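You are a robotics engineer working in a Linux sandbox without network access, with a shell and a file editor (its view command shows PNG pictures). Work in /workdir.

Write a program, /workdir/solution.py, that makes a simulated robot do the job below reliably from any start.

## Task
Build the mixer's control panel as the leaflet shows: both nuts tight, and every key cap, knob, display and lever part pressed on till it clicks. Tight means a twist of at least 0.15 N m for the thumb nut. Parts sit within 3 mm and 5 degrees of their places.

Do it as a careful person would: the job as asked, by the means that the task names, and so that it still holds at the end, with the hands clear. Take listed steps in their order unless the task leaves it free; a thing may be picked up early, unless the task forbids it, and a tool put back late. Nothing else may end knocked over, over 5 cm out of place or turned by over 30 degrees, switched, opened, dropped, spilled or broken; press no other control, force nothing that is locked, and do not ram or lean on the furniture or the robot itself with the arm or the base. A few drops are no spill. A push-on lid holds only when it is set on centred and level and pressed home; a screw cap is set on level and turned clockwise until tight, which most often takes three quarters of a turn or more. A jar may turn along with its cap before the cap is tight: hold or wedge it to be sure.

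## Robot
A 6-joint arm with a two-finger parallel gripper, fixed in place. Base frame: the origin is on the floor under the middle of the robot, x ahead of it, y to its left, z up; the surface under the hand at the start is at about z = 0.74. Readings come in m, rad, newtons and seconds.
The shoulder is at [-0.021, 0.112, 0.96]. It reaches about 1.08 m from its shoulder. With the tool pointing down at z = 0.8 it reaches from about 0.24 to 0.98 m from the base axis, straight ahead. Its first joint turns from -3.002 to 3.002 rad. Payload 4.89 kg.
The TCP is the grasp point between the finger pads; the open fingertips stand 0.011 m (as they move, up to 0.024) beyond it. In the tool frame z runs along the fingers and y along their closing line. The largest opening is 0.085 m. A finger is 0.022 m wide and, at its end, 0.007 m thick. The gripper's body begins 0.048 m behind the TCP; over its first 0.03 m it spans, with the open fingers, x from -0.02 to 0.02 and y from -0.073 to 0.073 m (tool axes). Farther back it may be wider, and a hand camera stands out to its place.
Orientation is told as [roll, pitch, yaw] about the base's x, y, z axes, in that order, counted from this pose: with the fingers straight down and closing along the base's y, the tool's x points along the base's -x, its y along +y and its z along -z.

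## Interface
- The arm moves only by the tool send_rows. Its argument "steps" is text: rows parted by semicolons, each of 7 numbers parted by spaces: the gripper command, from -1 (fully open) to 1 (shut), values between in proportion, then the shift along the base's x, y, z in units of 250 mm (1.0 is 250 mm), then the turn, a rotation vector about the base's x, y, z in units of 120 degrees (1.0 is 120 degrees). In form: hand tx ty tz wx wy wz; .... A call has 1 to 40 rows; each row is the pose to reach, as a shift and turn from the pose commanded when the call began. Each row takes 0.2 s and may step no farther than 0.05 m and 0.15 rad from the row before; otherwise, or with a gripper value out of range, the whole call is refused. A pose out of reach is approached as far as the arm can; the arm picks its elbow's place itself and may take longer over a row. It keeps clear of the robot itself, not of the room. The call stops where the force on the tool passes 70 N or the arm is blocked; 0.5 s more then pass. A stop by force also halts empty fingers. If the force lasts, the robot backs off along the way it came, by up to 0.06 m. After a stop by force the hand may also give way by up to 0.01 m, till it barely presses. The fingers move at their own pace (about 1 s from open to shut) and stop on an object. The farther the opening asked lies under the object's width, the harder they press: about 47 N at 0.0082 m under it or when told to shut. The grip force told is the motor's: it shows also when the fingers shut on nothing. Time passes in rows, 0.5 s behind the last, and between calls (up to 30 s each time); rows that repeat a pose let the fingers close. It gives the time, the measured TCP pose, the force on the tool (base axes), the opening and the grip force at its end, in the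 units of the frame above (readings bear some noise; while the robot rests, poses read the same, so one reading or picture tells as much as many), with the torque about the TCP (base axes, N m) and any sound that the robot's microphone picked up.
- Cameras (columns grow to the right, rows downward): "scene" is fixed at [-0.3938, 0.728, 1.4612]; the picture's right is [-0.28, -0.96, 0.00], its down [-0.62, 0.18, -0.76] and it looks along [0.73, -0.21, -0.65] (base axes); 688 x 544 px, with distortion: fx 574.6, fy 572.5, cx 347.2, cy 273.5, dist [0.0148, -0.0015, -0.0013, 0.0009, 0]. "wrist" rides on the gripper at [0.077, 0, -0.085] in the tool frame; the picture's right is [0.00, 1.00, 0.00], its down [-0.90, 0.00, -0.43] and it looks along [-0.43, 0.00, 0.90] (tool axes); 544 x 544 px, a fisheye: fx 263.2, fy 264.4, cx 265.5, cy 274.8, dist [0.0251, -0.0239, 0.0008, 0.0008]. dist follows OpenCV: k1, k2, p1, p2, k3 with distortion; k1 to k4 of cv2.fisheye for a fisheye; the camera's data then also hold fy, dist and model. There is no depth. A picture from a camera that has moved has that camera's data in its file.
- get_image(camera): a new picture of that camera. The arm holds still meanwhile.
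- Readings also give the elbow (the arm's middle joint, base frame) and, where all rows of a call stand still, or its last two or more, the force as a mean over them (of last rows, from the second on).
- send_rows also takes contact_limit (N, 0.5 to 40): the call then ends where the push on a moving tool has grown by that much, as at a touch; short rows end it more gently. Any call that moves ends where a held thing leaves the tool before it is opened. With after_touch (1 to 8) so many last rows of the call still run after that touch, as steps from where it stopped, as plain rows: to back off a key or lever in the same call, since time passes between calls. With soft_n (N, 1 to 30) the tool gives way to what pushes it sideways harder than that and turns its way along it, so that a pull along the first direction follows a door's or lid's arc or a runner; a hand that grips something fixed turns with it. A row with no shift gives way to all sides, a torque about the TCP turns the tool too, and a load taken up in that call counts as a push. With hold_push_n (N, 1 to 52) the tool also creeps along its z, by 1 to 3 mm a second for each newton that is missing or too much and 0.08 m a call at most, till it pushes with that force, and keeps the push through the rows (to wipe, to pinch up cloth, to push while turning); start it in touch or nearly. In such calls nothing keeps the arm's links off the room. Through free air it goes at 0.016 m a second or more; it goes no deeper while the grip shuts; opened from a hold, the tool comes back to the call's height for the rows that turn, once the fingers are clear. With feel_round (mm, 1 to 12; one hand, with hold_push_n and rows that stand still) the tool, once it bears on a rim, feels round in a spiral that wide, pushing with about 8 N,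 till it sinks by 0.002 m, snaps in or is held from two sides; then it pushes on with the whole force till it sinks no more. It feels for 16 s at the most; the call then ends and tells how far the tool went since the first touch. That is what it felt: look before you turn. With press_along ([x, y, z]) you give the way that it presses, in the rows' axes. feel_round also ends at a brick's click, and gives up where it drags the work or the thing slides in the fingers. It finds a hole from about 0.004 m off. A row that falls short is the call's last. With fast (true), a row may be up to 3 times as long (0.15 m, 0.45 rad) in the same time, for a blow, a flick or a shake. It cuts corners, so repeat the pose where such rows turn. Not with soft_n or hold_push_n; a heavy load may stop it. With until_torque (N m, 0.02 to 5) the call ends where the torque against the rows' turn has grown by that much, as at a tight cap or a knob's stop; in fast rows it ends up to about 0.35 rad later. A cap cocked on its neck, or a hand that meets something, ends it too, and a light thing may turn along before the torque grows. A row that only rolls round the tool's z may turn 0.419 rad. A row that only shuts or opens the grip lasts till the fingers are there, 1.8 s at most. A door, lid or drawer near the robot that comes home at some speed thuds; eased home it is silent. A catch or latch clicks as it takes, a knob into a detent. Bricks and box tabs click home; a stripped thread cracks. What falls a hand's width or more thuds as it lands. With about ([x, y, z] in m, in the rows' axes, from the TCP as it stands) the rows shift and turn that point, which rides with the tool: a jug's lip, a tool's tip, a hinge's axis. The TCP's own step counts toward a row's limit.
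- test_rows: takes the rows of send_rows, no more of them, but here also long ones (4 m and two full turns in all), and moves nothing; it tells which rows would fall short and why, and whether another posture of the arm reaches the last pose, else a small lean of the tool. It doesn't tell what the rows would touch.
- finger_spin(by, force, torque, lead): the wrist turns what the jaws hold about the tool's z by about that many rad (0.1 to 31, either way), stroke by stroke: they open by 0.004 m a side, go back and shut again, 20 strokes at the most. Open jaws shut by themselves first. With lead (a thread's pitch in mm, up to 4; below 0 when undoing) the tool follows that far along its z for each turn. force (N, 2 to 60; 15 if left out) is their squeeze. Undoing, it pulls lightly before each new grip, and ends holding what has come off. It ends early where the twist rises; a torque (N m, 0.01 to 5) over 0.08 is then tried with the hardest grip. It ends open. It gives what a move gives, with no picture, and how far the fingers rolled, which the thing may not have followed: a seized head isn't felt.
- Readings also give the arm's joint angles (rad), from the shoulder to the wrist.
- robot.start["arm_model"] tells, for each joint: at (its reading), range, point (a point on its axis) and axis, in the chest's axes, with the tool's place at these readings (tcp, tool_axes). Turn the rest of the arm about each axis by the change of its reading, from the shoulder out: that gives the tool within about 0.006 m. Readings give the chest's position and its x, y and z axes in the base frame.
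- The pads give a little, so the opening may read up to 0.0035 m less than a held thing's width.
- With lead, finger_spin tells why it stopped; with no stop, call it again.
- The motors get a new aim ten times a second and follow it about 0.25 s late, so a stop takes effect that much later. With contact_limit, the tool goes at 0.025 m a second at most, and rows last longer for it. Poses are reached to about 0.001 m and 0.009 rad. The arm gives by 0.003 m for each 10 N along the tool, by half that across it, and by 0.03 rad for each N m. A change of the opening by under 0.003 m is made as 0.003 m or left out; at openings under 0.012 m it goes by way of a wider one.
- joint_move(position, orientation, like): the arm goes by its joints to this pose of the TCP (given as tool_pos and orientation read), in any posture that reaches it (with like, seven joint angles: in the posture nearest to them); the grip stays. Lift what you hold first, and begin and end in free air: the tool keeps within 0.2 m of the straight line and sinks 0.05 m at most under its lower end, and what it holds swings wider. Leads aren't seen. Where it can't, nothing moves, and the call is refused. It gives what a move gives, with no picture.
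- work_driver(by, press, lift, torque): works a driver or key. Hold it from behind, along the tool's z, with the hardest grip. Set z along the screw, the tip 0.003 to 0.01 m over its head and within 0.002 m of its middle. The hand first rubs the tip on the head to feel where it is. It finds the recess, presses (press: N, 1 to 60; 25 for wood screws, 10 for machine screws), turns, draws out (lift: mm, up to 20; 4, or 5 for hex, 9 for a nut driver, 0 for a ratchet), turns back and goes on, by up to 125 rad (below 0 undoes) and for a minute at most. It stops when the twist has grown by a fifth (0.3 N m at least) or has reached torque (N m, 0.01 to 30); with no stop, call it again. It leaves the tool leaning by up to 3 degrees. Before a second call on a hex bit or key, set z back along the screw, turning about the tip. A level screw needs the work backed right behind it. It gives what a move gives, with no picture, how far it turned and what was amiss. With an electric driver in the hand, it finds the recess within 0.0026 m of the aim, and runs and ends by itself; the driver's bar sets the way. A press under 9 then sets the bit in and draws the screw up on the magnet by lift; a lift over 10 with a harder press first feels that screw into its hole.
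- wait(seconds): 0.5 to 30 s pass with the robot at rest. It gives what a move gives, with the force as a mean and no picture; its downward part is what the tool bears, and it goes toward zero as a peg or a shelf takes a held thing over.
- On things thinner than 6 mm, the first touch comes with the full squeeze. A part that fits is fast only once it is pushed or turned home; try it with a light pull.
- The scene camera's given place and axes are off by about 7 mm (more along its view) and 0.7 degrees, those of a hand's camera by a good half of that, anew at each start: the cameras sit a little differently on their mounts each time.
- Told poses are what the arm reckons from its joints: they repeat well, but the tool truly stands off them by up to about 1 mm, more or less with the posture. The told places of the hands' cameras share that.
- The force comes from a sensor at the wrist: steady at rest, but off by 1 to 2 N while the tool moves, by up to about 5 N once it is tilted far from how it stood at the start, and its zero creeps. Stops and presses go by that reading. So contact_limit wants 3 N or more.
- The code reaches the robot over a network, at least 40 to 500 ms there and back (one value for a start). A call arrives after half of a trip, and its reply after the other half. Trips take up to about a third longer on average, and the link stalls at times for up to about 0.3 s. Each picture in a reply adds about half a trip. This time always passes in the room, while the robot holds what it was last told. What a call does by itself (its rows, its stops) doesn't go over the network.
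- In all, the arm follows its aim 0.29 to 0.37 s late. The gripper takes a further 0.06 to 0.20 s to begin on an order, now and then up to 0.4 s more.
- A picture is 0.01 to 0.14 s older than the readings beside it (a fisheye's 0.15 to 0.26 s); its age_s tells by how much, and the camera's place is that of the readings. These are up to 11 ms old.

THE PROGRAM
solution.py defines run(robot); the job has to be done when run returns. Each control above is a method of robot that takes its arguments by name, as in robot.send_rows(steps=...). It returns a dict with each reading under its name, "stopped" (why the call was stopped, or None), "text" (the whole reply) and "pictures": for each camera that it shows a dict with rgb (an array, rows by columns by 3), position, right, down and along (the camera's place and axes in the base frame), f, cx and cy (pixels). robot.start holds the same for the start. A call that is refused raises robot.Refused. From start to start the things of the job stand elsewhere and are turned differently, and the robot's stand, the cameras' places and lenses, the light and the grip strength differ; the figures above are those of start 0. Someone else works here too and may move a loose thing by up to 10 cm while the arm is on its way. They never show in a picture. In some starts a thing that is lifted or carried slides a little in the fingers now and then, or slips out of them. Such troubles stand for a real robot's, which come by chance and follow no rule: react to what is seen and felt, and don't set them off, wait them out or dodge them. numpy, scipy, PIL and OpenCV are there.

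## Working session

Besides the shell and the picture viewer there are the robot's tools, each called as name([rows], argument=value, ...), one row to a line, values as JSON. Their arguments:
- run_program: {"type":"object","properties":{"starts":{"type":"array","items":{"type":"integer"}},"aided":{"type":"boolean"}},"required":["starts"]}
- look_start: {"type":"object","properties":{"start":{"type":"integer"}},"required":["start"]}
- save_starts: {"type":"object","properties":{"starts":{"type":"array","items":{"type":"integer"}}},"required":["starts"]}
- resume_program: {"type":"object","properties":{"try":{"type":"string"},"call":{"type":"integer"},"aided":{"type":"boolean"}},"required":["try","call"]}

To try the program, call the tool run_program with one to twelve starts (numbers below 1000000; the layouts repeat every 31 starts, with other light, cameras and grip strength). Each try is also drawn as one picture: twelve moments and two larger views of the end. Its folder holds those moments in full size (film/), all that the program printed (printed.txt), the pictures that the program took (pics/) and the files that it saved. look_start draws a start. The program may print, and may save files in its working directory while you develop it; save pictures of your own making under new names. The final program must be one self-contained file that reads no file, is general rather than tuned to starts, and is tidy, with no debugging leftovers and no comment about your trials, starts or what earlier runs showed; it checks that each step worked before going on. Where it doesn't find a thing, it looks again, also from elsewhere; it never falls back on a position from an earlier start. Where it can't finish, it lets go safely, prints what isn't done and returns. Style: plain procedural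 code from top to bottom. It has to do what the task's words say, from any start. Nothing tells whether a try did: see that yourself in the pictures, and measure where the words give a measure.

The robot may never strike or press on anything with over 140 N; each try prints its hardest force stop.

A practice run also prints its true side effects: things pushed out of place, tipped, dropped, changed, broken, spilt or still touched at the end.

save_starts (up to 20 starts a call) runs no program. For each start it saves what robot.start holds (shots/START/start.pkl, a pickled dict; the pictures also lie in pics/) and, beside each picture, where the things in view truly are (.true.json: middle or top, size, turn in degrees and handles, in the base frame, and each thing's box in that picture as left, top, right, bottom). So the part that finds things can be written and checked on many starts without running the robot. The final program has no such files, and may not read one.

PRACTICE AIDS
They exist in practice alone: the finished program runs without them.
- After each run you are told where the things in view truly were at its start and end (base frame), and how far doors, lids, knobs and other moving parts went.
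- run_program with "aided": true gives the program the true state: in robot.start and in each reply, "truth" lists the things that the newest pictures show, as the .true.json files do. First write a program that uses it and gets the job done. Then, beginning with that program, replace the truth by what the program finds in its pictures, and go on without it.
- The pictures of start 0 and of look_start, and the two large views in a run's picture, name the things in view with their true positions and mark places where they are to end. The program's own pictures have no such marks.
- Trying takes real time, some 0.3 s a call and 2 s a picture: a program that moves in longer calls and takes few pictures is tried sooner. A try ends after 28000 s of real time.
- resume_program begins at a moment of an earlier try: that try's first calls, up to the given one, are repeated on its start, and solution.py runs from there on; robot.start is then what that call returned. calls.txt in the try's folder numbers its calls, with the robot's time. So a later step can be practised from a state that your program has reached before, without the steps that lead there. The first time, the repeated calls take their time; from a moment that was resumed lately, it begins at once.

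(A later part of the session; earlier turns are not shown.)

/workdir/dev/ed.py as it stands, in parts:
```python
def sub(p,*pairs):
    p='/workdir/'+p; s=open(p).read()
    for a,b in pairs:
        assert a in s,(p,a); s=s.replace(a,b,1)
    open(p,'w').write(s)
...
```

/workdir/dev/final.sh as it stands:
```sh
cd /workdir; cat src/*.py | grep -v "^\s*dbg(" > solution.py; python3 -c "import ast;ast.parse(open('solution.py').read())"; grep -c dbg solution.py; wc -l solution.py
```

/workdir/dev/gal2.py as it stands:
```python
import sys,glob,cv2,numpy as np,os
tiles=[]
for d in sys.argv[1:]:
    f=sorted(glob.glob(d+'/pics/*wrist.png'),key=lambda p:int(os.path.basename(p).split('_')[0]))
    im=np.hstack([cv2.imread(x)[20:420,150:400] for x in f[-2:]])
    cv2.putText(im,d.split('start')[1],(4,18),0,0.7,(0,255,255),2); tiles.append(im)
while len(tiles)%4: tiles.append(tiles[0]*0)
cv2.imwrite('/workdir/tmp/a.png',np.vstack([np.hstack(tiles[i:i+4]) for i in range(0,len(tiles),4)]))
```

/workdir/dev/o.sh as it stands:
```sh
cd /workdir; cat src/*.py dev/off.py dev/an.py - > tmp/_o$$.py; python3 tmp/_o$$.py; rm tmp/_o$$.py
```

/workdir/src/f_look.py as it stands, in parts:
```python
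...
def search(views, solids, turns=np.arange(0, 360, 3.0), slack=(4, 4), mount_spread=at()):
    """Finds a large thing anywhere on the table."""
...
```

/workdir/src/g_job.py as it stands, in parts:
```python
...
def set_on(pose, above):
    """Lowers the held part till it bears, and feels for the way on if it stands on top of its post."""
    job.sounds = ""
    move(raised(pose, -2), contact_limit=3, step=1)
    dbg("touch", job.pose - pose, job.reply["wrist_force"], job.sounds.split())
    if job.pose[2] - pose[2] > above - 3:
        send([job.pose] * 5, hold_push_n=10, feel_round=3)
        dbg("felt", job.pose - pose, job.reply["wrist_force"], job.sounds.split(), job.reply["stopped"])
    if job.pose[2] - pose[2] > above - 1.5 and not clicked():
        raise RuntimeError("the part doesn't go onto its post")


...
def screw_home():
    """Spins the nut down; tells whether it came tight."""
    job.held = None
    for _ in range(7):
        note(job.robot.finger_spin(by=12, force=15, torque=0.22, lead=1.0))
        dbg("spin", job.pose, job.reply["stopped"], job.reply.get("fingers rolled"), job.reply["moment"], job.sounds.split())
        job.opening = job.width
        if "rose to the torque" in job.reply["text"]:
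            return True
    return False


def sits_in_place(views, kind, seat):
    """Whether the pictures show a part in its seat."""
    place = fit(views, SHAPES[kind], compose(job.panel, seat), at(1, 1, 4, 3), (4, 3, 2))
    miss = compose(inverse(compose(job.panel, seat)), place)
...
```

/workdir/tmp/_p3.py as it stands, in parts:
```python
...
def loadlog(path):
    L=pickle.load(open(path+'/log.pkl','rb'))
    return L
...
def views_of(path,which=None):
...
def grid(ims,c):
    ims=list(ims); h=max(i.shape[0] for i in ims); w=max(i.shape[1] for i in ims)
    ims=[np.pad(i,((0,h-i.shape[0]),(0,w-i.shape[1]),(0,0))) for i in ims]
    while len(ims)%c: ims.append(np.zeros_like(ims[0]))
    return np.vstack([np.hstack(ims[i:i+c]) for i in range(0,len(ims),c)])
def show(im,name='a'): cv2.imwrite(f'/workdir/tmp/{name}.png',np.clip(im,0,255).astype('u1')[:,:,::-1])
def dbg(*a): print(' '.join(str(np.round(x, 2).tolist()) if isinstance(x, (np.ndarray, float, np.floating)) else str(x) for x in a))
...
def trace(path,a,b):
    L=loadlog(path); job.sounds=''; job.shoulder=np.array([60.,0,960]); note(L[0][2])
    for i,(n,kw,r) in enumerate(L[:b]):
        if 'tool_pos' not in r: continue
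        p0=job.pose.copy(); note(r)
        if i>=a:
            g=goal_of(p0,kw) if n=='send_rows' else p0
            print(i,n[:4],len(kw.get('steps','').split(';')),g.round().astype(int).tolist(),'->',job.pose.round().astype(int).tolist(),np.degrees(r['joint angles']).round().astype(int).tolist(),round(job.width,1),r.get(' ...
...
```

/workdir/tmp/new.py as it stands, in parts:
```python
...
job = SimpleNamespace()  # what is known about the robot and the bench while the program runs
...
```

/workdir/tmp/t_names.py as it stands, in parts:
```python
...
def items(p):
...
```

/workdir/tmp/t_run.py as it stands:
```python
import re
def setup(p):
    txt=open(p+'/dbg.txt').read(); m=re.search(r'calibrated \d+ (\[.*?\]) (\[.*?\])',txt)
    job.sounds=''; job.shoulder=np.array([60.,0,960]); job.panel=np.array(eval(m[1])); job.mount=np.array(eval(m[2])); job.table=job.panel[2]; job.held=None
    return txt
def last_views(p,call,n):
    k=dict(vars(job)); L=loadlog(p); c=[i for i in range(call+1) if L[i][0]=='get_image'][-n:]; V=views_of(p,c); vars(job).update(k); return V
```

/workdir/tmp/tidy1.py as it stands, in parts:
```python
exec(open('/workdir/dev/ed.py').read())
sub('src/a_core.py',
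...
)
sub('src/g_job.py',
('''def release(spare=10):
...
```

```bash
cd /workdir; python3 - <<'E'
import glob,re,numpy as np
R=[]
for f in sorted(glob.glob('runs/0[123]*_start*/dbg.txt')):
    L=open(f).read().split('\n')
    for i,l in enumerate(L):
        m=re.match(r'\[\d+\] touch (\[.*?\])',l)
        if m:
            nx=L[i+1:i+3]
            sp=[x for x in nx if ' spin ' in x]
            if sp or ('felt' in nx[0] and 'took nut' in ''.join(L[i-4:i])):
                felt=re.search(r'felt (\[.*?\])',nx[0])
                R.append((eval(m[1])[2],felt and eval(felt[1])[2],f[5:17],re.sub(r'.*spin \[.*?\] ','',sp[0])[:32] if sp else nx[1][:40]))
z=np.array([r[0] for r in R]); print(len(z),np.percentile(z,[0,5,25,50,75,90,95,100]).round(1))
print(np.histogram(z,np.arange(3,14,0.5))[0])
for r in sorted(R,key=lambda r:-r[0])[:22]: print(r)
print([r for r in R if not r[3].startswith('None')])
E
(cat tmp/t_run.py; cat <<'E'
p='runs/030_start313'; setup(p); trace(p,72,77)
L=loadlog(p); print(L[73][2]['text'][:400]); print(L[74][2]['text'][:600])
ims=[cv2.resize(v.image[200:400,170:370],None,fx=2.5,fy=2.5,interpolation=cv2.INTER_CUBIC) for v in views_of(p,[70,72])]
p='runs/030_start313'; ims+= [cv2.resize(v.image[200:400,170:370],None,fx=2.5,fy=2.5,interpolation=cv2.INTER_CUBIC) for v in views_of(p,[116])]
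show(grid(ims,3))
E
) | dev/o.sh
```

```text
176 [ 3.4  5.4  5.8  6.   6.3 11.4 11.5 12.4]
[ 1  2  0  1  6 63 62  3  0  0  0  2  0  0  0  2 19 12  3  0  0]
(12.4, 5.4, '026_start253', 'None 12.01 [-0.01, -0.12, 0.0] [')
(12.1, 6.0, '021_start26/', 'None 12.01 [0.09, 0.04, 0.01] []')
(12.1, 6.0, '022_start51/', 'None 12.01 [0.05, 0.04, 0.0] []')
(11.7, 5.8, '026_start205', 'None 12.01 [-0.05, -0.01, -0.01]')
(11.6, 5.1, '028_start77/', 'None 12.01 [0.03, 0.01, -0.01] [')
(11.6, 5.8, '030_start310', 'None 12.01 [0.09, 0.04, -0.01] [')
(11.5, 6.1, '019_start14/', 'None 12.01 [-0.01, -0.06, -0.02]')
(11.5, 5.9, '020_start22/', 'None 12.01 [-0.05, 0.17, -0.04] ')
(11.5, 3.8, '021_start19/', 'None 12.01 [0.06, -0.01, -0.02] ')
(11.5, 5.7, '022_start61/', 'None 12.01 [0.05, -0.06, 0.0] []')
(11.5, 5.7, '029_start104', 'None 12.01 [0.04, -0.02, 0.0] []')
(11.5, 5.2, '029_start302', 'None 12.01 [0.04, 0.07, 0.0] []')
(11.5, 5.7, '029_start306', 'None 12.01 [-0.05, -0.07, 0.01] ')
(11.5, 5.5, '030_start310', 'None 12.01 [0.15, -0.1, 0.02] []')
(11.5, 5.2, '030_start316', 'None 12.01 [-0.05, -0.01, 0.0] [')
(11.4, 5.6, '021_start21/', 'None 12.01 [0.0, 0.01, 0.01] []')
(11.4, 5.8, '021_start26/', 'None 12.01 [0.15, 0.12, 0.01] []')
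(11.4, 5.8, '026_start239', 'None 12.01 [0.04, -0.04, 0.01] [')
(11.3, 6.0, '017_start10/', 'None 12.01 [0.0, -0.01, -0.01] [')
(11.3, 5.4, '017_start8/d', 'None 12.01 [0.04, -0.08, 0.0] []')
(11.3, 6.1, '026_start249', 'None 12.01 [-0.05, 0.09, 0.02] [')
(11.3, 5.7, '028_start104', 'None 12.01 [-0.01, 0.03, -0.01] ')
[(8.5, None, '030_start313', 'the grip shut on nothing 2.44 [-')]
73 send 28 [357, 506, 800, 36, 0, 0] -> [357, 506, 811, 36, 0, 0] [46, 28, 0, 108, 136, 90, 10] 20.1  stopped in row 19: the force on the tool changed by as much 
74 fing 1 [357, 506, 811, 36, 0, 0] -> [357, 506, 809, 76, 0, 0] [46, 28, 0, 108, 137, 90, -30] 5.4  the grip shut on nothing
75 fing 1 [357, 506, 809, 76, 0, 0] -> [356, 505, 812, 48, 0, 0] [46, 28, 0, 109, 136, 90, -2] 12.9  it turns too hard, or the strokes slip, at about 0.08 N m
76 fing 1 [356, 505, 812, 48, 0, 0] -> [356, 505, 812, 48, 0, 0] [46, 28, 0, 109, 136, 90, -2] 0.0  the jaws are shut, and hold nothing
time: 161.3
tool_pos: [0.3569, 0.5061, 0.8107]
orientation: [0.0, -0.004, 0.634]
wrist_force: [0.2, -0.6, -0.8]
moment: [0.12, 0.02, 0.0]
grip_width: 0.0201
finger_force: 46.4
joint angles: [0.81, 0.487, 0.0, 1.89, 2.381, 1.573, 0.176]
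elbow: [0.192, 0.1489, 1.3349]
joints allow a turn about the tool's z of: [2.793, -3.142]
chest position: [0.0, -0.0001, 0.9599]
chest axes: [[1.0, 0.0, 0.0], [0.0,
time: 181.9
tool_pos: [0.357, 0.5058, 0.809]
orientation: [-0.002, -0.002, 1.328]
wrist_force: [0.0, 0.3, 0.0]
mean force: [0.0, 0.33, -0.31]
moment: [-0.05, -0.03, 0.0]
grip_width: 0.0054
finger_force: 45.3
joint angles: [0.81, 0.49, 0.0, 1.89, 2.384, 1.571, -0.518]
elbow: [0.1931, 0.1501, 1.3349]
chest position: [0.0, -0.0001, 0.9599]
chest axes: [[1.0, 0.0, 0.0], [0.0, 1.0, 0.0], [0.0, 0.0, 1.0]]
fingers rolled: 2.443
strokes: 2
stopped: the grip shut on nothing
```

View /workdir/tmp/a.png

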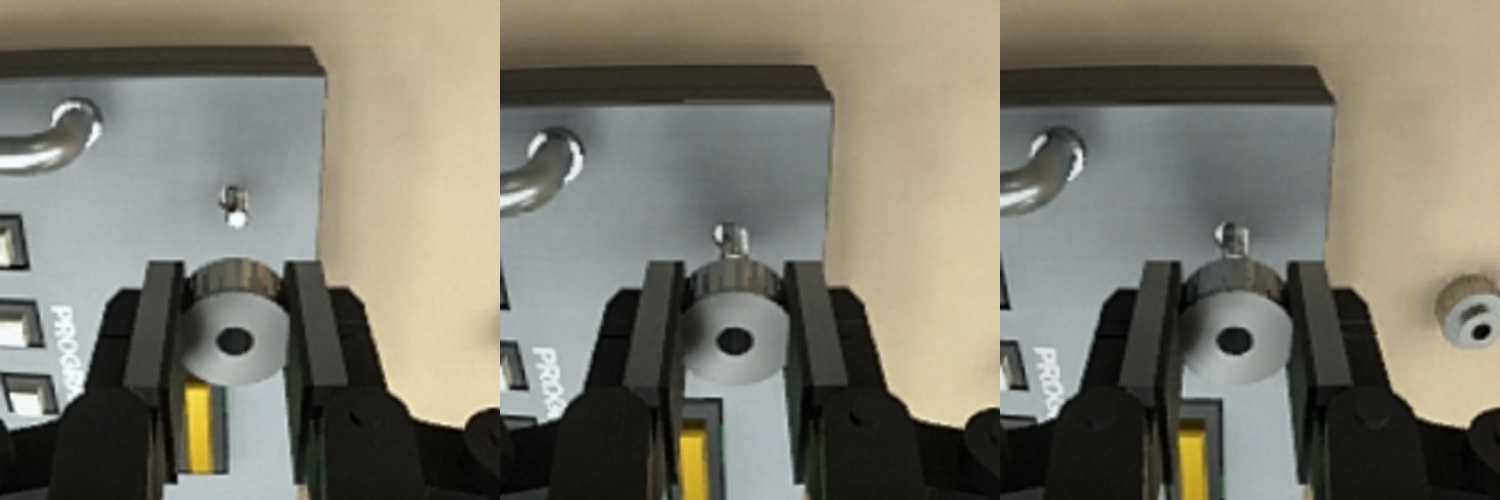

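```bash
cd /workdir; python3 - <<'E'
import glob,re,numpy as np,collections
D=collections.defaultdict(list); A=dict(nut=12,cap=5.8,knob=9.9,display=8,stem=11,grip=7)
for f in sorted(glob.glob('runs/0[23]*_start*/dbg.txt')):
    k=None
    for l in open(f):
        m=re.match(r'\[\d+\] took (\w+)',l)
        if m: k=m[1] if m[1] in A else 'cap'
        m=re.match(r'\[\d+\] touch (\[.*?\])',l)
        if m: D[k].append(eval(m[1])[2]/A[k])
print('bins of 0.1 from 0')
for k,v in D.items(): print(k.ljust(8),np.histogram(np.clip(v,0,1.29),np.arange(0,1.31,0.1))[0])
exec(open('/workdir/dev/ed.py').read())
sub('src/g_job.py',
('''    if job.pose[2] - pose[2] > above - 3:
''','''    if job.pose[2] - pose[2] > 0.6 * above:
'''),
('''            return True
    return False


def sits''','''            return True
        if job.width < 15:  # the nut has dropped off its stud
            break
    return False


def sits'''))
E
```

```text
bins of 0.1 from 0
nut      [ 0  0  1  2 56 52  0  2  0 26  3  0  0]
cap      [  1  37 356  14   1   2   2  34 223  56  11   0   0]
knob     [ 0 79 17  0  0  1  0  0 31  5  0  0  0]
display  [ 0  0 26 24  1  0  3  6  4  1  0  1  0]
stem     [26  1  0  0  0  3  0 14 17  4  0  0  3]
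grip     [ 2 11 23  0  0  0  2  0  0  0  1 19  8]
```

```bash
cd /workdir; bash dev/final.sh; python3 dev/names.py; python3 -m pyflakes solution.py 2>&1 | head; awk 'length>120' solution.py | wc -l; grep -n -i -E "open\(|pickle|truth|trial|debug|start [0-9]|print\(|imwrite|import " solution.py | cut -c1-140; grep -n "#" solution.py | grep -v -- "-----" | cut -c1-150; rm -rf tmp/src_031; cp -r src tmp/src_031; cp solution.py tmp/final_031.py
```

```text
0
1620 solution.py
undefined []
unused ['run', '_']
python3.13: No module named pyflakes
0
10:from functools import cache
11:from itertools import pairwise, product
12:from types import SimpleNamespace
14:import cv2
15:import numpy as np
16:from scipy.optimize import least_squares
17:from scipy.spatial.transform import Rotation
473:    def misses(trial):
474:        change = trial @ free
479:        return np.r_[np.sign(errors) * reach / 5 * np.sqrt(np.log1p((5 * errors / reach) ** 2)), trial / 2]
1599:    print("Stopped because %s. Not fitted: %s." % (reason, ", ".join(left)))
19:job = SimpleNamespace()  # what is known about the robot and the bench while the program runs
115:RIM = 33.0  # the height at which the chassis carries the face plate
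117:# The leaflet's steps after the face plate: the part, its seat on the chassis, and the top of what takes it.
143:# Each part's x runs along the finger pads and its y along their closing line.
163:# The turn after which an upright part looks the same, and the ways in which it can lie, the usual one first.
166:LOOKALIKES = {"yellow": "knob", "knob": "yellow", "white": "nut", "nut": "white"}  # told apart by shape alone
552:# The middle and half width of each colour's hues, and its least saturation.
705:CARRYING_STEP = 22  # the length of a row with something in the hand
943:# The poses that overlook the table: distance from the shoulder, lean and bearing.
945:SURVEYED_MIDDLE, SURVEYED_HALF = (480, 640), 480  # the square that they cover
1366:# The shifts with which the face plate is tried, one after the other, till its holes take the studs.
1546:        if job.width < 15:  # the nut has dropped off its stud
1611:    job.room = np.zeros(len(job.spots))  # how much bare table has been seen round each of these spots
```

run_program(starts=[321,322,323,324,325,326,327,328,329,330,331,332])

```text
start 321: the program ran to its end; ended at 1348 s after 515 calls; force stops 0; side effects: none; picture: runs/031_start321/film.png
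truly, at the start (base frame, m): panel chassis middle [0.556, 0.547, 0.764], turned -53.0 degrees; face plate middle [0.341, 0.915, 0.756], turned 144.0 degrees; thumb nut middle [0.458, 0.37, 0.748], turned 128.0 degrees; thumb nut middle [0.798, 0.243, 0.748], turned 64.0 degrees; red key cap middle [0.318, 0.63, 0.747], turned -84.0 degrees; red key cap middle [0.263, 0.679, 0.747], turned 28.0 degrees; red key cap middle [0.296, 0.577, 0.747], turned -152.0 degrees; red key cap middle [0.389, 0.658, 0.747], turned -26.0 degrees; green key cap middle [0.746, 0.226, 0.747], turned -170.0 degrees; green key cap middle [0.948, 0.56, 0.747], turned -9.0 degrees; green key cap middle [0.703, 0.648, 0.747], turned 85.0 degrees; green key cap middle [0.39, 0.479, 0.747], turned -167.0 degrees; white key cap middle [0.752, 0.481, 0.747], turned -83.0 degrees; yellow key cap middle [0.763, 0.588, 0.747], turned 91.0 degrees; blue key cap middle [0.61, 0.675, 0.747], turned 106.0 degrees; audio knob middle [0.502, 0.793, 0.749], turned -149.0 degrees
truly, at the end (base frame, m): panel chassis middle [0.556, 0.547, 0.764], turned -53.0 degrees; face plate middle [0.556, 0.546, 0.789], turned -53.0 degrees; thumb nut middle [0.536, 0.668, 0.784], turned -171.0 degrees; thumb nut middle [0.668, 0.497, 0.784], turned -12.0 degrees; red key cap middle [0.509, 0.595, 0.785], turned -52.0 degrees; red key cap middle [0.526, 0.573, 0.785], turned 127.0 degrees; red key cap middle [0.492, 0.618, 0.785], turned -53.0 degrees; red key cap middle [0.543, 0.551, 0.785], turned 128.0 degrees; green key cap middle [0.474, 0.569, 0.785], turned -52.0 degrees; green key cap middle [0.508, 0.524, 0.785], turned 127.0 degrees; green key cap middle [0.491, 0.546, 0.785], turned 128.0 degrees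; green key cap middle [0.457, 0.591, 0.785], turned -52.0 degrees; white key cap middle [0.53, 0.495, 0.785], turned -143.0 degrees; yellow key cap middle [0.549, 0.471, 0.785], turned 38.0 degrees; blue key cap middle [0.574, 0.51, 0.785], turned 37.0 degrees; audio knob middle [0.632, 0.523, 0.786], turned 100.0 degrees

start 322: the program ran to its end; ended at 1273 s after 497 calls; force stops 0; side effects: none; picture: runs/031_start322/film.png
truly, at the start (base frame, m): panel chassis middle [0.553, 0.541, 0.764], turned -133.0 degrees; face plate middle [0.248, 0.868, 0.756], turned -47.0 degrees; thumb nut middle [0.559, 0.764, 0.748], turned 174.0 degrees; thumb nut middle [0.622, 0.305, 0.748], turned -85.0 degrees; red key cap middle [0.295, 0.545, 0.747], turned 38.0 degrees; red key cap middle [0.151, 0.71, 0.747], turned -35.0 degrees; red key cap middle [0.11, 0.813, 0.747], turned -103.0 degrees; red key cap middle [0.333, 0.618, 0.747], turned 26.0 degrees; green key cap middle [0.76, 0.329, 0.747], turned 7.0 degrees; green key cap middle [0.803, 0.441, 0.747], turned -162.0 degrees; green key cap middle [0.551, 0.288, 0.747], turned 55.0 degrees; green key cap middle [0.871, 0.459, 0.747], turned -140.0 degrees; white key cap middle [0.35, 0.704, 0.747], turned 7.0 degrees; yellow key cap middle [0.776, 0.518, 0.747], turned -31.0 degrees; blue key cap middle [0.797, 0.373, 0.747], turned 105.0 degrees; audio knob middle [0.442, 0.894, 0.749], turned 103.0 degrees
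truly, at the end (base frame, m): panel chassis middle [0.553, 0.541, 0.764], turned -133.0 degrees; face plate middle [0.553, 0.541, 0.789], turned -133.0 degrees; thumb nut middle [0.521, 0.422, 0.784], turned 147.0 degrees; thumb nut middle [0.669, 0.58, 0.784], turned -77.0 degrees; red key cap middle [0.612, 0.615, 0.785], turned 47.0 degrees; red key cap middle [0.574, 0.575, 0.785], turned -43.0 degrees; red key cap middle [0.555, 0.554, 0.785], turned -133.0 degrees; red key cap middle [0.593, 0.595, 0.785], turned 47.0 degrees; green key cap middle [0.561, 0.625, 0.785], turned 47.0 degrees; green key cap middle [0.542, 0.605, 0.785], turned -134.0 degrees; green key cap middle [0.58, 0.646, 0.785], turned 47.0 degrees; green key cap middle [0.523, 0.584, 0.785], turned -134.0 degrees; white key cap middle [0.498, 0.557, 0.785], turned -44.0 degrees; yellow key cap middle [0.477, 0.536, 0.785], turned 47.0 degrees; blue key cap middle [0.519, 0.516, 0.785], turned 137.0 degrees; audio knob middle [0.542, 0.461, 0.786], turned 85.0 degrees

start 323: the program ran to its end; ended at 1273 s after 502 calls; force stops 0; side effects: none; picture: runs/031_start323/film.png
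truly, at the start (base frame, m): panel chassis middle [0.484, 0.618, 0.764], turned -48.0 degrees; face plate middle [0.256, 0.954, 0.756], turned -119.0 degrees; thumb nut middle [0.489, 0.416, 0.748], turned 63.0 degrees; thumb nut middle [0.457, 0.45, 0.748], turned -34.0 degrees; red key cap middle [0.073, 0.848, 0.747], turned -17.0 degrees; red key cap middle [0.328, 0.586, 0.747], turned -145.0 degrees; red key cap middle [0.353, 0.754, 0.747], turned -155.0 degrees; red key cap middle [0.52, 0.774, 0.747], turned -2.0 degrees; green key cap middle [0.608, 0.36, 0.747], turned 37.0 degrees; green key cap middle [0.549, 0.314, 0.747], turned 32.0 degrees; green key cap middle [0.663, 0.641, 0.747], turned 87.0 degrees; green key cap middle [0.616, 0.427, 0.747], turned 40.0 degrees; white key cap middle [0.29, 0.537, 0.747], turned 169.0 degrees; yellow key cap middle [0.785, 0.237, 0.747], turned 0.0 degrees; blue key cap middle [0.716, 0.192, 0.747], turned -42.0 degrees; audio knob middle [0.381, 0.556, 0.749], turned -9.0 degrees
truly, at the end (base frame, m): panel chassis middle [0.484, 0.618, 0.764], turned -48.0 degrees; face plate middle [0.484, 0.618, 0.789], turned -48.0 degrees; thumb nut middle [0.454, 0.737, 0.784], turned 144.0 degrees; thumb nut middle [0.599, 0.577, 0.784], turned -148.0 degrees; red key cap middle [0.452, 0.641, 0.785], turned 132.0 degrees; red key cap middle [0.414, 0.683, 0.785], turned -48.0 degrees; red key cap middle [0.433, 0.662, 0.785], turned -138.0 degrees; red key cap middle [0.471, 0.62, 0.785], turned 42.0 degrees; green key cap middle [0.4, 0.632, 0.785], turned 132.0 degrees; green key cap middle [0.381, 0.653, 0.785], turned 132.0 degrees; green key cap middle [0.438, 0.591, 0.785], turned 132.0 degrees; green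 key cap middle [0.419, 0.612, 0.785], turned 132.0 degrees; white key cap middle [0.463, 0.563, 0.785], turned -138.0 degrees; yellow key cap middle [0.483, 0.541, 0.785], turned -48.0 degrees; blue key cap middle [0.505, 0.582, 0.785], turned 42.0 degrees; audio knob middle [0.539, 0.625, 0.786], turned 69.0 degrees

start 324: the program ran to its end; ended at 1617 s after 654 calls; force stops 0; side effects: none; picture: runs/031_start324/film.png
truly, at the start (base frame, m): panel chassis middle [0.495, 0.598, 0.764], turned -44.0 degrees; face plate middle [0.268, 0.883, 0.756], turned 120.0 degrees; thumb nut middle [0.865, 0.491, 0.748], turned -5.0 degrees; thumb nut middle [0.649, 0.426, 0.748], turned 92.0 degrees; red key cap middle [0.138, 0.793, 0.747], turned 63.0 degrees; red key cap middle [0.372, 0.716, 0.747], turned -131.0 degrees; red key cap middle [0.584, 0.743, 0.747], turned -74.0 degrees; red key cap middle [0.619, 0.46, 0.747], turned -36.0 degrees; green key cap middle [0.687, 0.397, 0.747], turned 80.0 degrees; green key cap middle [0.809, 0.393, 0.747], turned -105.0 degrees; green key cap middle [0.667, 0.471, 0.747], turned 128.0 degrees; green key cap middle [0.719, 0.513, 0.747], turned 65.0 degrees; white key cap middle [0.713, 0.451, 0.747], turned -16.0 degrees; yellow key cap middle [0.579, 0.272, 0.747], turned -25.0 degrees; blue key cap middle [0.665, 0.691, 0.747], turned 79.0 degrees; audio knob middle [0.54, 0.791, 0.749], turned -161.0 degrees
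truly, at the end (base frame, m): panel chassis middle [0.498, 0.598, 0.764], turned -42.0 degrees; face plate middle [0.498, 0.598, 0.789], turned -42.0 degrees; thumb nut middle [0.617, 0.569, 0.784], turned -87.0 degrees; thumb nut middle [0.456, 0.714, 0.784], turned 138.0 degrees; red key cap middle [0.463, 0.618, 0.785], turned -42.0 degrees; red key cap middle [0.442, 0.637, 0.785], turned -132.0 degrees; red key cap middle [0.484, 0.6, 0.785], turned -132.0 degrees; red key cap middle [0.422, 0.656, 0.785], turned 138.0 degrees; green key cap middle [0.392, 0.623, 0.785], turned -132.0 degrees; green key cap middle [0.455, 0.567, 0.785], turned 138.0 degrees; green key cap middle [0.413, 0.604, 0.785], turned -132.0 degrees; green key cap middle [0.434, 0.586, 0.785], turned -42.0 degrees; white key cap middle [0.482, 0.542, 0.785], turned 138.0 degrees; yellow key cap middle [0.504, 0.522, 0.785], turned -132.0 degrees; blue key cap middle [0.523, 0.565, 0.785], turned -42.0 degrees; audio knob middle [0.577, 0.588, 0.786], turned 104.0 degrees

start 325: the program ran to its end; ended at 1208 s after 456 calls; force stops 0; side effects: none; picture: runs/031_start325/film.png
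truly, at the start (base frame, m): panel chassis middle [0.437, 0.612, 0.764], turned -45.0 degrees; face plate middle [0.204, 0.975, 0.756], turned -47.0 degrees; thumb nut middle [0.454, 0.784, 0.748], turned -9.0 degrees; thumb nut middle [0.66, 0.526, 0.748], turned 115.0 degrees; red key cap middle [0.181, 0.594, 0.747], turned 47.0 degrees; red key cap middle [0.107, 0.836, 0.747], turned -152.0 degrees; red key cap middle [0.341, 0.825, 0.747], turned -137.0 degrees; red key cap middle [0.378, 0.484, 0.747], turned -27.0 degrees; green key cap middle [0.668, 0.623, 0.747], turned -54.0 degrees; green key cap middle [0.722, 0.484, 0.747], turned -140.0 degrees; green key cap middle [0.479, 0.737, 0.747], turned -84.0 degrees; green key cap middle [0.719, 0.343, 0.747], turned -157.0 degrees; white key cap middle [0.461, 0.364, 0.747], turned 125.0 degrees; yellow key cap middle [0.755, 0.412, 0.747], turned -18.0 degrees; blue key cap middle [0.578, 0.465, 0.747], turned -99.0 degrees; audio knob middle [0.278, 0.557, 0.749], turned -164.0 degrees
truly, at the end (base frame, m): panel chassis middle [0.437, 0.612, 0.764], turned -45.0 degrees; face plate middle [0.438, 0.612, 0.789], turned -45.0 degrees; thumb nut middle [0.555, 0.576, 0.784], turned -122.0 degrees; thumb nut middle [0.403, 0.729, 0.784], turned -169.0 degrees; red key cap middle [0.385, 0.654, 0.785], turned 135.0 degrees; red key cap middle [0.404, 0.634, 0.785], turned -135.0 degrees; red key cap middle [0.424, 0.614, 0.785], turned -46.0 degrees; red key cap middle [0.365, 0.674, 0.785], turned 45.0 degrees; green key cap middle [0.393, 0.583, 0.785], turned 44.0 degrees; green key cap middle [0.353, 0.623, 0.785], turned -45.0 degrees; green key cap middle [0.373, 0.603, 0.785], turned 45.0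 degrees; green key cap middle [0.334, 0.643, 0.785], turned -45.0 degrees; white key cap middle [0.419, 0.557, 0.785], turned -135.0 degrees; yellow key cap middle [0.44, 0.535, 0.785], turned -135.0 degrees; blue key cap middle [0.461, 0.577, 0.785], turned -45.0 degrees; audio knob middle [0.493, 0.621, 0.786], turned -105.0 degrees

start 326: the program ran to its end; ended at 1352 s after 525 calls; force stops 0; side effects: none; picture: runs/031_start326/film.png
truly, at the start (base frame, m): panel chassis middle [0.393, 0.574, 0.764], turned -50.0 degrees; face plate middle [0.228, 0.854, 0.756], turned -45.0 degrees; thumb nut middle [0.505, 0.332, 0.748], turned 154.0 degrees; thumb nut middle [0.661, 0.261, 0.748], turned 8.0 degrees; red key cap middle [0.4, 0.77, 0.747], turned -59.0 degrees; red key cap middle [0.212, 0.55, 0.747], turned 1.0 degrees; red key cap middle [0.064, 0.759, 0.747], turned -3.0 degrees; red key cap middle [0.156, 0.698, 0.747], turned -74.0 degrees; green key cap middle [0.654, 0.493, 0.747], turned -123.0 degrees; green key cap middle [0.599, 0.314, 0.747], turned 111.0 degrees; green key cap middle [0.61, 0.565, 0.747], turned -1.0 degrees; green key cap middle [0.737, 0.453, 0.747], turned -125.0 degrees; white key cap middle [0.805, 0.448, 0.747], turned 88.0 degrees; yellow key cap middle [0.754, 0.514, 0.747], turned -62.0 degrees; blue key cap middle [0.542, 0.38, 0.747], turned 5.0 degrees; audio knob middle [0.358, 0.419, 0.749], turned 114.0 degrees
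truly, at the end (base frame, m): panel chassis middle [0.393, 0.574, 0.764], turned -50.0 degrees; face plate middle [0.392, 0.573, 0.789], turned -50.0 degrees; thumb nut middle [0.367, 0.694, 0.784], turned -120.0 degrees; thumb nut middle [0.507, 0.529, 0.784], turned -85.0 degrees; red key cap middle [0.379, 0.577, 0.785], turned 40.0 degrees; red key cap middle [0.325, 0.641, 0.785], turned 40.0 degrees; red key cap middle [0.361, 0.598, 0.785], turned 40.0 degrees; red key cap middle [0.343, 0.62, 0.785], turned -49.0 degrees; green key cap middle [0.31, 0.591, 0.785], turned -50.0 degrees; green key cap middle [0.292, 0.613, 0.785], turned -140.0 degrees; green key cap middle [0.328, 0.57, 0.785], turned 40.0 degrees; green key cap middle [0.346, 0.549, 0.785], turned -49.0 degrees; white key cap middle [0.37, 0.52, 0.785], turned -139.0 degrees; yellow key cap middle [0.389, 0.497, 0.785], turned 41.0 degrees; blue key cap middle [0.413, 0.537, 0.785], turned 131.0 degrees; audio knob middle [0.448, 0.579, 0.786], turned -175.0 degrees

start 327: the program ran to its end; ended at 1395 s after 457 calls; force stops 0; side effects: none; picture: runs/031_start327/film.png
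truly, at the start (base frame, m): panel chassis middle [0.541, 0.61, 0.764], turned 121.0 degrees; face plate middle [0.339, 0.864, 0.756], turned -44.0 degrees; thumb nut middle [0.443, 0.499, 0.748], turned 101.0 degrees; thumb nut middle [0.431, 0.45, 0.748], turned 52.0 degrees; red key cap middle [0.172, 0.775, 0.747], turned 55.0 degrees; red key cap middle [0.211, 0.815, 0.747], turned 18.0 degrees; red key cap middle [0.095, 0.742, 0.747], turned -95.0 degrees; red key cap middle [0.196, 0.692, 0.747], turned 178.0 degrees; green key cap middle [0.768, 0.504, 0.747], turned -87.0 degrees; green key cap middle [0.656, 0.288, 0.747], turned -61.0 degrees; green key cap middle [0.636, 0.343, 0.747], turned 168.0 degrees; green key cap middle [0.564, 0.785, 0.747], turned 149.0 degrees; white key cap middle [0.407, 0.534, 0.747], turned -85.0 degrees; yellow key cap middle [0.566, 0.341, 0.747], turned 2.0 degrees; blue key cap middle [0.816, 0.38, 0.747], turned 13.0 degrees; audio knob middle [0.128, 0.798, 0.749], turned 71.0 degrees
truly, at the end (base frame, m): panel chassis middle [0.541, 0.61, 0.764], turned 121.0 degrees; face plate middle [0.54, 0.611, 0.789], turned 121.0 degrees; thumb nut middle [0.435, 0.673, 0.784], turned 165.0 degrees; thumb nut middle [0.546, 0.487, 0.784], turned 37.0 degrees; red key cap middle [0.567, 0.581, 0.785], turned 31.0 degrees; red key cap middle [0.553, 0.605, 0.785], turned 30.0 degrees; red key cap middle [0.582, 0.556, 0.785], turned -59.0 degrees; red key cap middle [0.596, 0.532, 0.785], turned -150.0 degrees; green key cap middle [0.605, 0.603, 0.785], turned 31.0 degrees; green key cap middle [0.634, 0.555, 0.785], turned 31.0 degrees; green key cap middle [0.619, 0.579, 0.785], turned -59.0 degrees; green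 key cap middle [0.591, 0.627, 0.785], turned -149.0 degrees; white key cap middle [0.572, 0.659, 0.785], turned -59.0 degrees; yellow key cap middle [0.557, 0.685, 0.785], turned 121.0 degrees; blue key cap middle [0.526, 0.649, 0.785], turned 121.0 degrees; audio knob middle [0.467, 0.643, 0.786], turned 100.0 degrees

start 328: the program ran to its end; ended at 1564 s after 581 calls; force stops 0; side effects: none; picture: runs/031_start328/film.png
truly, at the start (base frame, m): panel chassis middle [0.495, 0.608, 0.764], turned -45.0 degrees; face plate middle [0.299, 0.951, 0.756], turned -36.0 degrees; thumb nut middle [0.674, 0.521, 0.748], turned 153.0 degrees; thumb nut middle [0.387, 0.449, 0.748], turned -140.0 degrees; red key cap middle [0.541, 0.839, 0.747], turned -2.0 degrees; red key cap middle [0.21, 0.84, 0.747], turned 57.0 degrees; red key cap middle [0.191, 0.653, 0.747], turned 13.0 degrees; red key cap middle [0.287, 0.638, 0.747], turned -134.0 degrees; green key cap middle [0.566, 0.403, 0.747], turned -175.0 degrees; green key cap middle [0.836, 0.489, 0.747], turned -133.0 degrees; green key cap middle [0.42, 0.47, 0.747], turned 133.0 degrees; green key cap middle [0.592, 0.239, 0.747], turned -67.0 degrees; white key cap middle [0.648, 0.434, 0.747], turned 103.0 degrees; yellow key cap middle [0.611, 0.352, 0.747], turned -131.0 degrees; blue key cap middle [0.712, 0.378, 0.747], turned -50.0 degrees; audio knob middle [0.681, 0.587, 0.749], turned 141.0 degrees
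truly, at the end (base frame, m): panel chassis middle [0.5, 0.611, 0.764], turned -43.0 degrees; face plate middle [0.5, 0.612, 0.789], turned -43.0 degrees; thumb nut middle [0.618, 0.58, 0.784], turned 67.0 degrees; thumb nut middle [0.46, 0.727, 0.784], turned -80.0 degrees; red key cap middle [0.486, 0.612, 0.785], turned -133.0 degrees; red key cap middle [0.466, 0.631, 0.785], turned 137.0 degrees; red key cap middle [0.424, 0.669, 0.785], turned 47.0 degrees; red key cap middle [0.445, 0.65, 0.785], turned -43.0 degrees; green key cap middle [0.436, 0.599, 0.785], turned -42.0 degrees; green key cap middle [0.456, 0.58, 0.785], turned 137.0 degrees; green key cap middle [0.415, 0.618, 0.785], turned -133.0 degrees; green key cap middle [0.395, 0.637, 0.785], turned 47.0 degrees; white key cap middle [0.483, 0.555, 0.785], turned 47.0 degrees; yellow key cap middle [0.505, 0.535, 0.785], turned 137.0 degrees; blue key cap middle [0.524, 0.577, 0.785], turned -132.0 degrees; audio knob middle [0.554, 0.623, 0.786], turned 53.0 degrees

start 329: the program ran to its end; ended at 1187 s after 454 calls; force stops 0; side effects: none; picture: runs/031_start329/film.png
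truly, at the start (base frame, m): panel chassis middle [0.501, 0.43, 0.764], turned -52.0 degrees; face plate middle [0.322, 0.743, 0.756], turned -46.0 degrees; thumb nut middle [0.641, 0.507, 0.748], turned 152.0 degrees; thumb nut middle [0.619, 0.271, 0.748], turned -100.0 degrees; red key cap middle [0.107, 0.621, 0.747], turned 62.0 degrees; red key cap middle [0.195, 0.626, 0.747], turned -20.0 degrees; red key cap middle [0.114, 0.705, 0.747], turned -39.0 degrees; red key cap middle [0.2, 0.69, 0.747], turned -120.0 degrees; green key cap middle [0.739, 0.368, 0.747], turned 172.0 degrees; green key cap middle [0.787, 0.389, 0.747], turned -136.0 degrees; green key cap middle [0.568, 0.221, 0.747], turned -130.0 degrees; green key cap middle [0.7, 0.086, 0.747], turned 33.0 degrees; white key cap middle [0.597, 0.164, 0.747], turned -130.0 degrees; yellow key cap middle [0.934, 0.456, 0.747], turned -131.0 degrees; blue key cap middle [0.469, 0.285, 0.747], turned -169.0 degrees; audio knob middle [0.4, 0.353, 0.749], turned -96.0 degrees
truly, at the end (base frame, m): panel chassis middle [0.5, 0.43, 0.764], turned -52.0 degrees; face plate middle [0.499, 0.429, 0.789], turned -52.0 degrees; thumb nut middle [0.612, 0.381, 0.784], turned 47.0 degrees; thumb nut middle [0.479, 0.551, 0.784], turned 1.0 degrees; red key cap middle [0.435, 0.5, 0.785], turned 128.0 degrees; red key cap middle [0.452, 0.478, 0.785], turned 38.0 degrees; red key cap middle [0.487, 0.434, 0.785], turned -142.0 degrees; red key cap middle [0.47, 0.456, 0.785], turned -52.0 degrees; green key cap middle [0.435, 0.429, 0.785], turned -52.0 degrees; green key cap middle [0.452, 0.406, 0.785], turned 128.0 degrees; green key cap middle [0.401, 0.473, 0.785], turned -52.0 degrees; green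 key cap middle [0.418, 0.451, 0.785], turned 129.0 degrees; white key cap middle [0.475, 0.377, 0.785], turned 128.0 degrees; yellow key cap middle [0.494, 0.354, 0.785], turned 129.0 degrees; blue key cap middle [0.519, 0.393, 0.785], turned 128.0 degrees; audio knob middle [0.556, 0.433, 0.786], turned 159.0 degrees

start 330: the program ran to its end; ended at 1320 s after 521 calls; force stops 0; side effects: none; picture: runs/031_start330/film.png
truly, at the start (base frame, m): panel chassis middle [0.466, 0.575, 0.764], turned -43.0 degrees; face plate middle [0.229, 0.79, 0.756], turned -52.0 degrees; thumb nut middle [0.721, 0.469, 0.748], turned 93.0 degrees; thumb nut middle [0.505, 0.266, 0.748], turned 98.0 degrees; red key cap middle [0.053, 0.733, 0.747], turned 4.0 degrees; red key cap middle [0.48, 0.805, 0.747], turned -53.0 degrees; red key cap middle [0.245, 0.523, 0.747], turned 164.0 degrees; red key cap middle [0.2, 0.57, 0.747], turned -23.0 degrees; green key cap middle [0.913, 0.452, 0.747], turned -19.0 degrees; green key cap middle [0.756, 0.419, 0.747], turned 148.0 degrees; green key cap middle [0.863, 0.481, 0.747], turned -91.0 degrees; green key cap middle [0.346, 0.478, 0.747], turned -20.0 degrees; white key cap middle [0.751, 0.499, 0.747], turned 43.0 degrees; yellow key cap middle [0.651, 0.44, 0.747], turned -107.0 degrees; blue key cap middle [0.563, 0.709, 0.747], turned 77.0 degrees; audio knob middle [0.154, 0.652, 0.749], turned 23.0 degrees
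truly, at the end (base frame, m): panel chassis middle [0.466, 0.575, 0.764], turned -43.0 degrees; face plate middle [0.465, 0.575, 0.789], turned -43.0 degrees; thumb nut middle [0.584, 0.544, 0.784], turned -5.0 degrees; thumb nut middle [0.426, 0.691, 0.784], turned -170.0 degrees; red key cap middle [0.432, 0.596, 0.785], turned 47.0 degrees; red key cap middle [0.452, 0.577, 0.785], turned -132.0 degrees; red key cap middle [0.391, 0.634, 0.785], turned -133.0 degrees; red key cap middle [0.411, 0.615, 0.785], turned 47.0 degrees; green key cap middle [0.422, 0.545, 0.785], turned -133.0 degrees; green key cap middle [0.381, 0.583, 0.785], turned -133.0 degrees; green key cap middle [0.402, 0.564, 0.785], turned 47.0 degrees; green key cap middle [0.361, 0.602, 0.785], turned 47.0 degrees; white key cap middle [0.449, 0.519, 0.785], turned -43.0 degrees; yellow key cap middle [0.471, 0.499, 0.785], turned 137.0 degrees; blue key cap middle [0.49, 0.541, 0.785], turned -43.0 degrees; audio knob middle [0.52, 0.587, 0.786], turned -96.0 degrees

start 331: the program ran to its end; ended at 1177 s after 436 calls; force stops 0; side effects: none; picture: runs/031_start331/film.png
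truly, at the start (base frame, m): panel chassis middle [0.522, 0.595, 0.764], turned 121.0 degrees; face plate middle [0.241, 0.878, 0.756], turned 69.0 degrees; thumb nut middle [0.329, 0.552, 0.748], turned 126.0 degrees; thumb nut middle [0.868, 0.371, 0.748], turned 165.0 degrees; red key cap middle [0.074, 0.75, 0.747], turned 171.0 degrees; red key cap middle [0.319, 0.709, 0.747], turned -176.0 degrees; red key cap middle [0.201, 0.588, 0.747], turned 163.0 degrees; red key cap middle [0.231, 0.549, 0.747], turned -44.0 degrees; green key cap middle [0.704, 0.33, 0.747], turned 3.0 degrees; green key cap middle [0.596, 0.383, 0.747], turned 6.0 degrees; green key cap middle [0.503, 0.27, 0.747], turned -125.0 degrees; green key cap middle [0.714, 0.484, 0.747], turned -109.0 degrees; white key cap middle [0.445, 0.469, 0.747], turned -45.0 degrees; yellow key cap middle [0.381, 0.379, 0.747], turned -60.0 degrees; blue key cap middle [0.7, 0.415, 0.747], turned 29.0 degrees; audio knob middle [0.302, 0.587, 0.749], turned 104.0 degrees
truly, at the end (base frame, m): panel chassis middle [0.523, 0.595, 0.764], turned 120.0 degrees; face plate middle [0.522, 0.595, 0.789], turned 120.0 degrees; thumb nut middle [0.527, 0.472, 0.784], turned 155.0 degrees; thumb nut middle [0.418, 0.659, 0.784], turned -116.0 degrees; red key cap middle [0.549, 0.565, 0.785], turned -149.0 degrees; red key cap middle [0.535, 0.589, 0.785], turned -150.0 degrees; red key cap middle [0.563, 0.541, 0.785], turned -150.0 degrees; red key cap middle [0.577, 0.517, 0.785], turned 30.0 degrees; green key cap middle [0.587, 0.587, 0.785], turned 120.0 degrees; green key cap middle [0.601, 0.563, 0.785], turned 120.0 degrees; green key cap middle [0.615, 0.539, 0.785], turned -59.0 degrees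; green key cap middle [0.573, 0.611, 0.785], turned -60.0 degrees; white key cap middle [0.554, 0.643, 0.785], turned 30.0 degrees; yellow key cap middle [0.539, 0.669, 0.785], turned 30.0 degrees; blue key cap middle [0.509, 0.634, 0.785], turned 121.0 degrees; audio knob middle [0.467, 0.599, 0.786], turned 162.0 degrees

start 332: the program ran to its end; ended at 1614 s after 596 calls; force stops 0; side effects: none; picture: runs/031_start332/film.png
truly, at the start (base frame, m): panel chassis middle [0.5, 0.588, 0.764], turned -138.0 degrees; face plate middle [0.181, 0.934, 0.756], turned 60.0 degrees; thumb nut middle [0.484, 0.791, 0.748], turned 53.0 degrees; thumb nut middle [0.31, 0.525, 0.748], turned -87.0 degrees; red key cap middle [0.308, 0.71, 0.747], turned -36.0 degrees; red key cap middle [0.319, 0.773, 0.747], turned 125.0 degrees; red key cap middle [0.251, 0.68, 0.747], turned -86.0 degrees; red key cap middle [0.132, 0.705, 0.747], turned 157.0 degrees; green key cap middle [0.735, 0.5, 0.747], turned 0.0 degrees; green key cap middle [0.726, 0.574, 0.747], turned -141.0 degrees; green key cap middle [0.614, 0.743, 0.747], turned -49.0 degrees; green key cap middle [0.732, 0.412, 0.747], turned 111.0 degrees; white key cap middle [0.834, 0.35, 0.747], turned 30.0 degrees; yellow key cap middle [0.504, 0.396, 0.747], turned 171.0 degrees; blue key cap middle [0.687, 0.603, 0.747], turned -92.0 degrees; audio knob middle [0.337, 0.491, 0.749], turned -141.0 degrees
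truly, at the end (base frame, m): panel chassis middle [0.5, 0.588, 0.764], turned -138.0 degrees; face plate middle [0.501, 0.588, 0.789], turned -138.0 degrees; thumb nut middle [0.458, 0.473, 0.784], turned -133.0 degrees; thumb nut middle [0.619, 0.617, 0.784], turned -39.0 degrees; red key cap middle [0.524, 0.62, 0.785], turned -48.0 degrees; red key cap middle [0.503, 0.602, 0.785], turned 42.0 degrees; red key cap middle [0.566, 0.658, 0.785], turned -138.0 degrees; red key cap middle [0.545, 0.639, 0.785], turned 132.0 degrees; green key cap middle [0.515, 0.672, 0.785], turned 42.0 degrees; green key cap middle [0.495, 0.653, 0.785], turned -138.0 degrees; green key cap middle [0.474, 0.634, 0.785], turned -138.0 degrees; green key cap middle [0.536, 0.69, 0.785], turned 132.0 degrees; white key cap middle [0.446, 0.61, 0.785], turned 42.0 degrees; yellow key cap middle [0.424, 0.59, 0.785], turned 132.0 degrees; blue key cap middle [0.464, 0.567, 0.785], turned -49.0 degrees; audio knob middle [0.507, 0.533, 0.786], turned 49.0 degrees
```

```bash
cd /workdir; python3 dev/gal2.py runs/031_*; cat runs/031_*/printed.txt | head; ls runs/031_start324 runs/031_start324/film; sed -n '1,3p;70,76p' runs/031_start324/calls.txt | cut -c1-260; f=$(ls runs/031_start324/pics/*wrist.json | sort -V | tail -1); echo $f; cat $f | head -c 900; cmp solution.py runs/031_start324/solution.py && echo same
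```

```text
runs/031_start324:
calls.txt
film
film.png
pics
printed.txt
solution.py

runs/031_start324/film:
00_0s.png
01_53s.png
02_85s.png
03_118s.png
04_192s.png
05_338s.png
06_555s.png
07_685s.png
08_851s.png
09_1049s.png
10_1365s.png
11_1617s.png
1 4.7 s send_rows
2 4.8 s get_image
3 8.2 s send_rows
70 243.8 s finger_spin
71 296.2 s finger_spin
72 321.0 s finger_spin
73 322.3 s send_rows
74 324.6 s send_rows
75 324.7 s get_image
76 326.9 s send_rows
runs/031_start324/pics/699_wrist.json
{"position": [0.4471, 0.626, 0.9769], "right": [-0.7426, 0.6697, 0.0006], "down": [0.6036, 0.6689, 0.4337], "along": [0.29, 0.3224, -0.901], "f": 263.2, "cx": 265.5, "cy": 274.8, "fy": 264.4, "dist": [0.0251, -0.0239, 0.0008, 0.0008], "model": "fisheye", "age_s": 0.18}same
```

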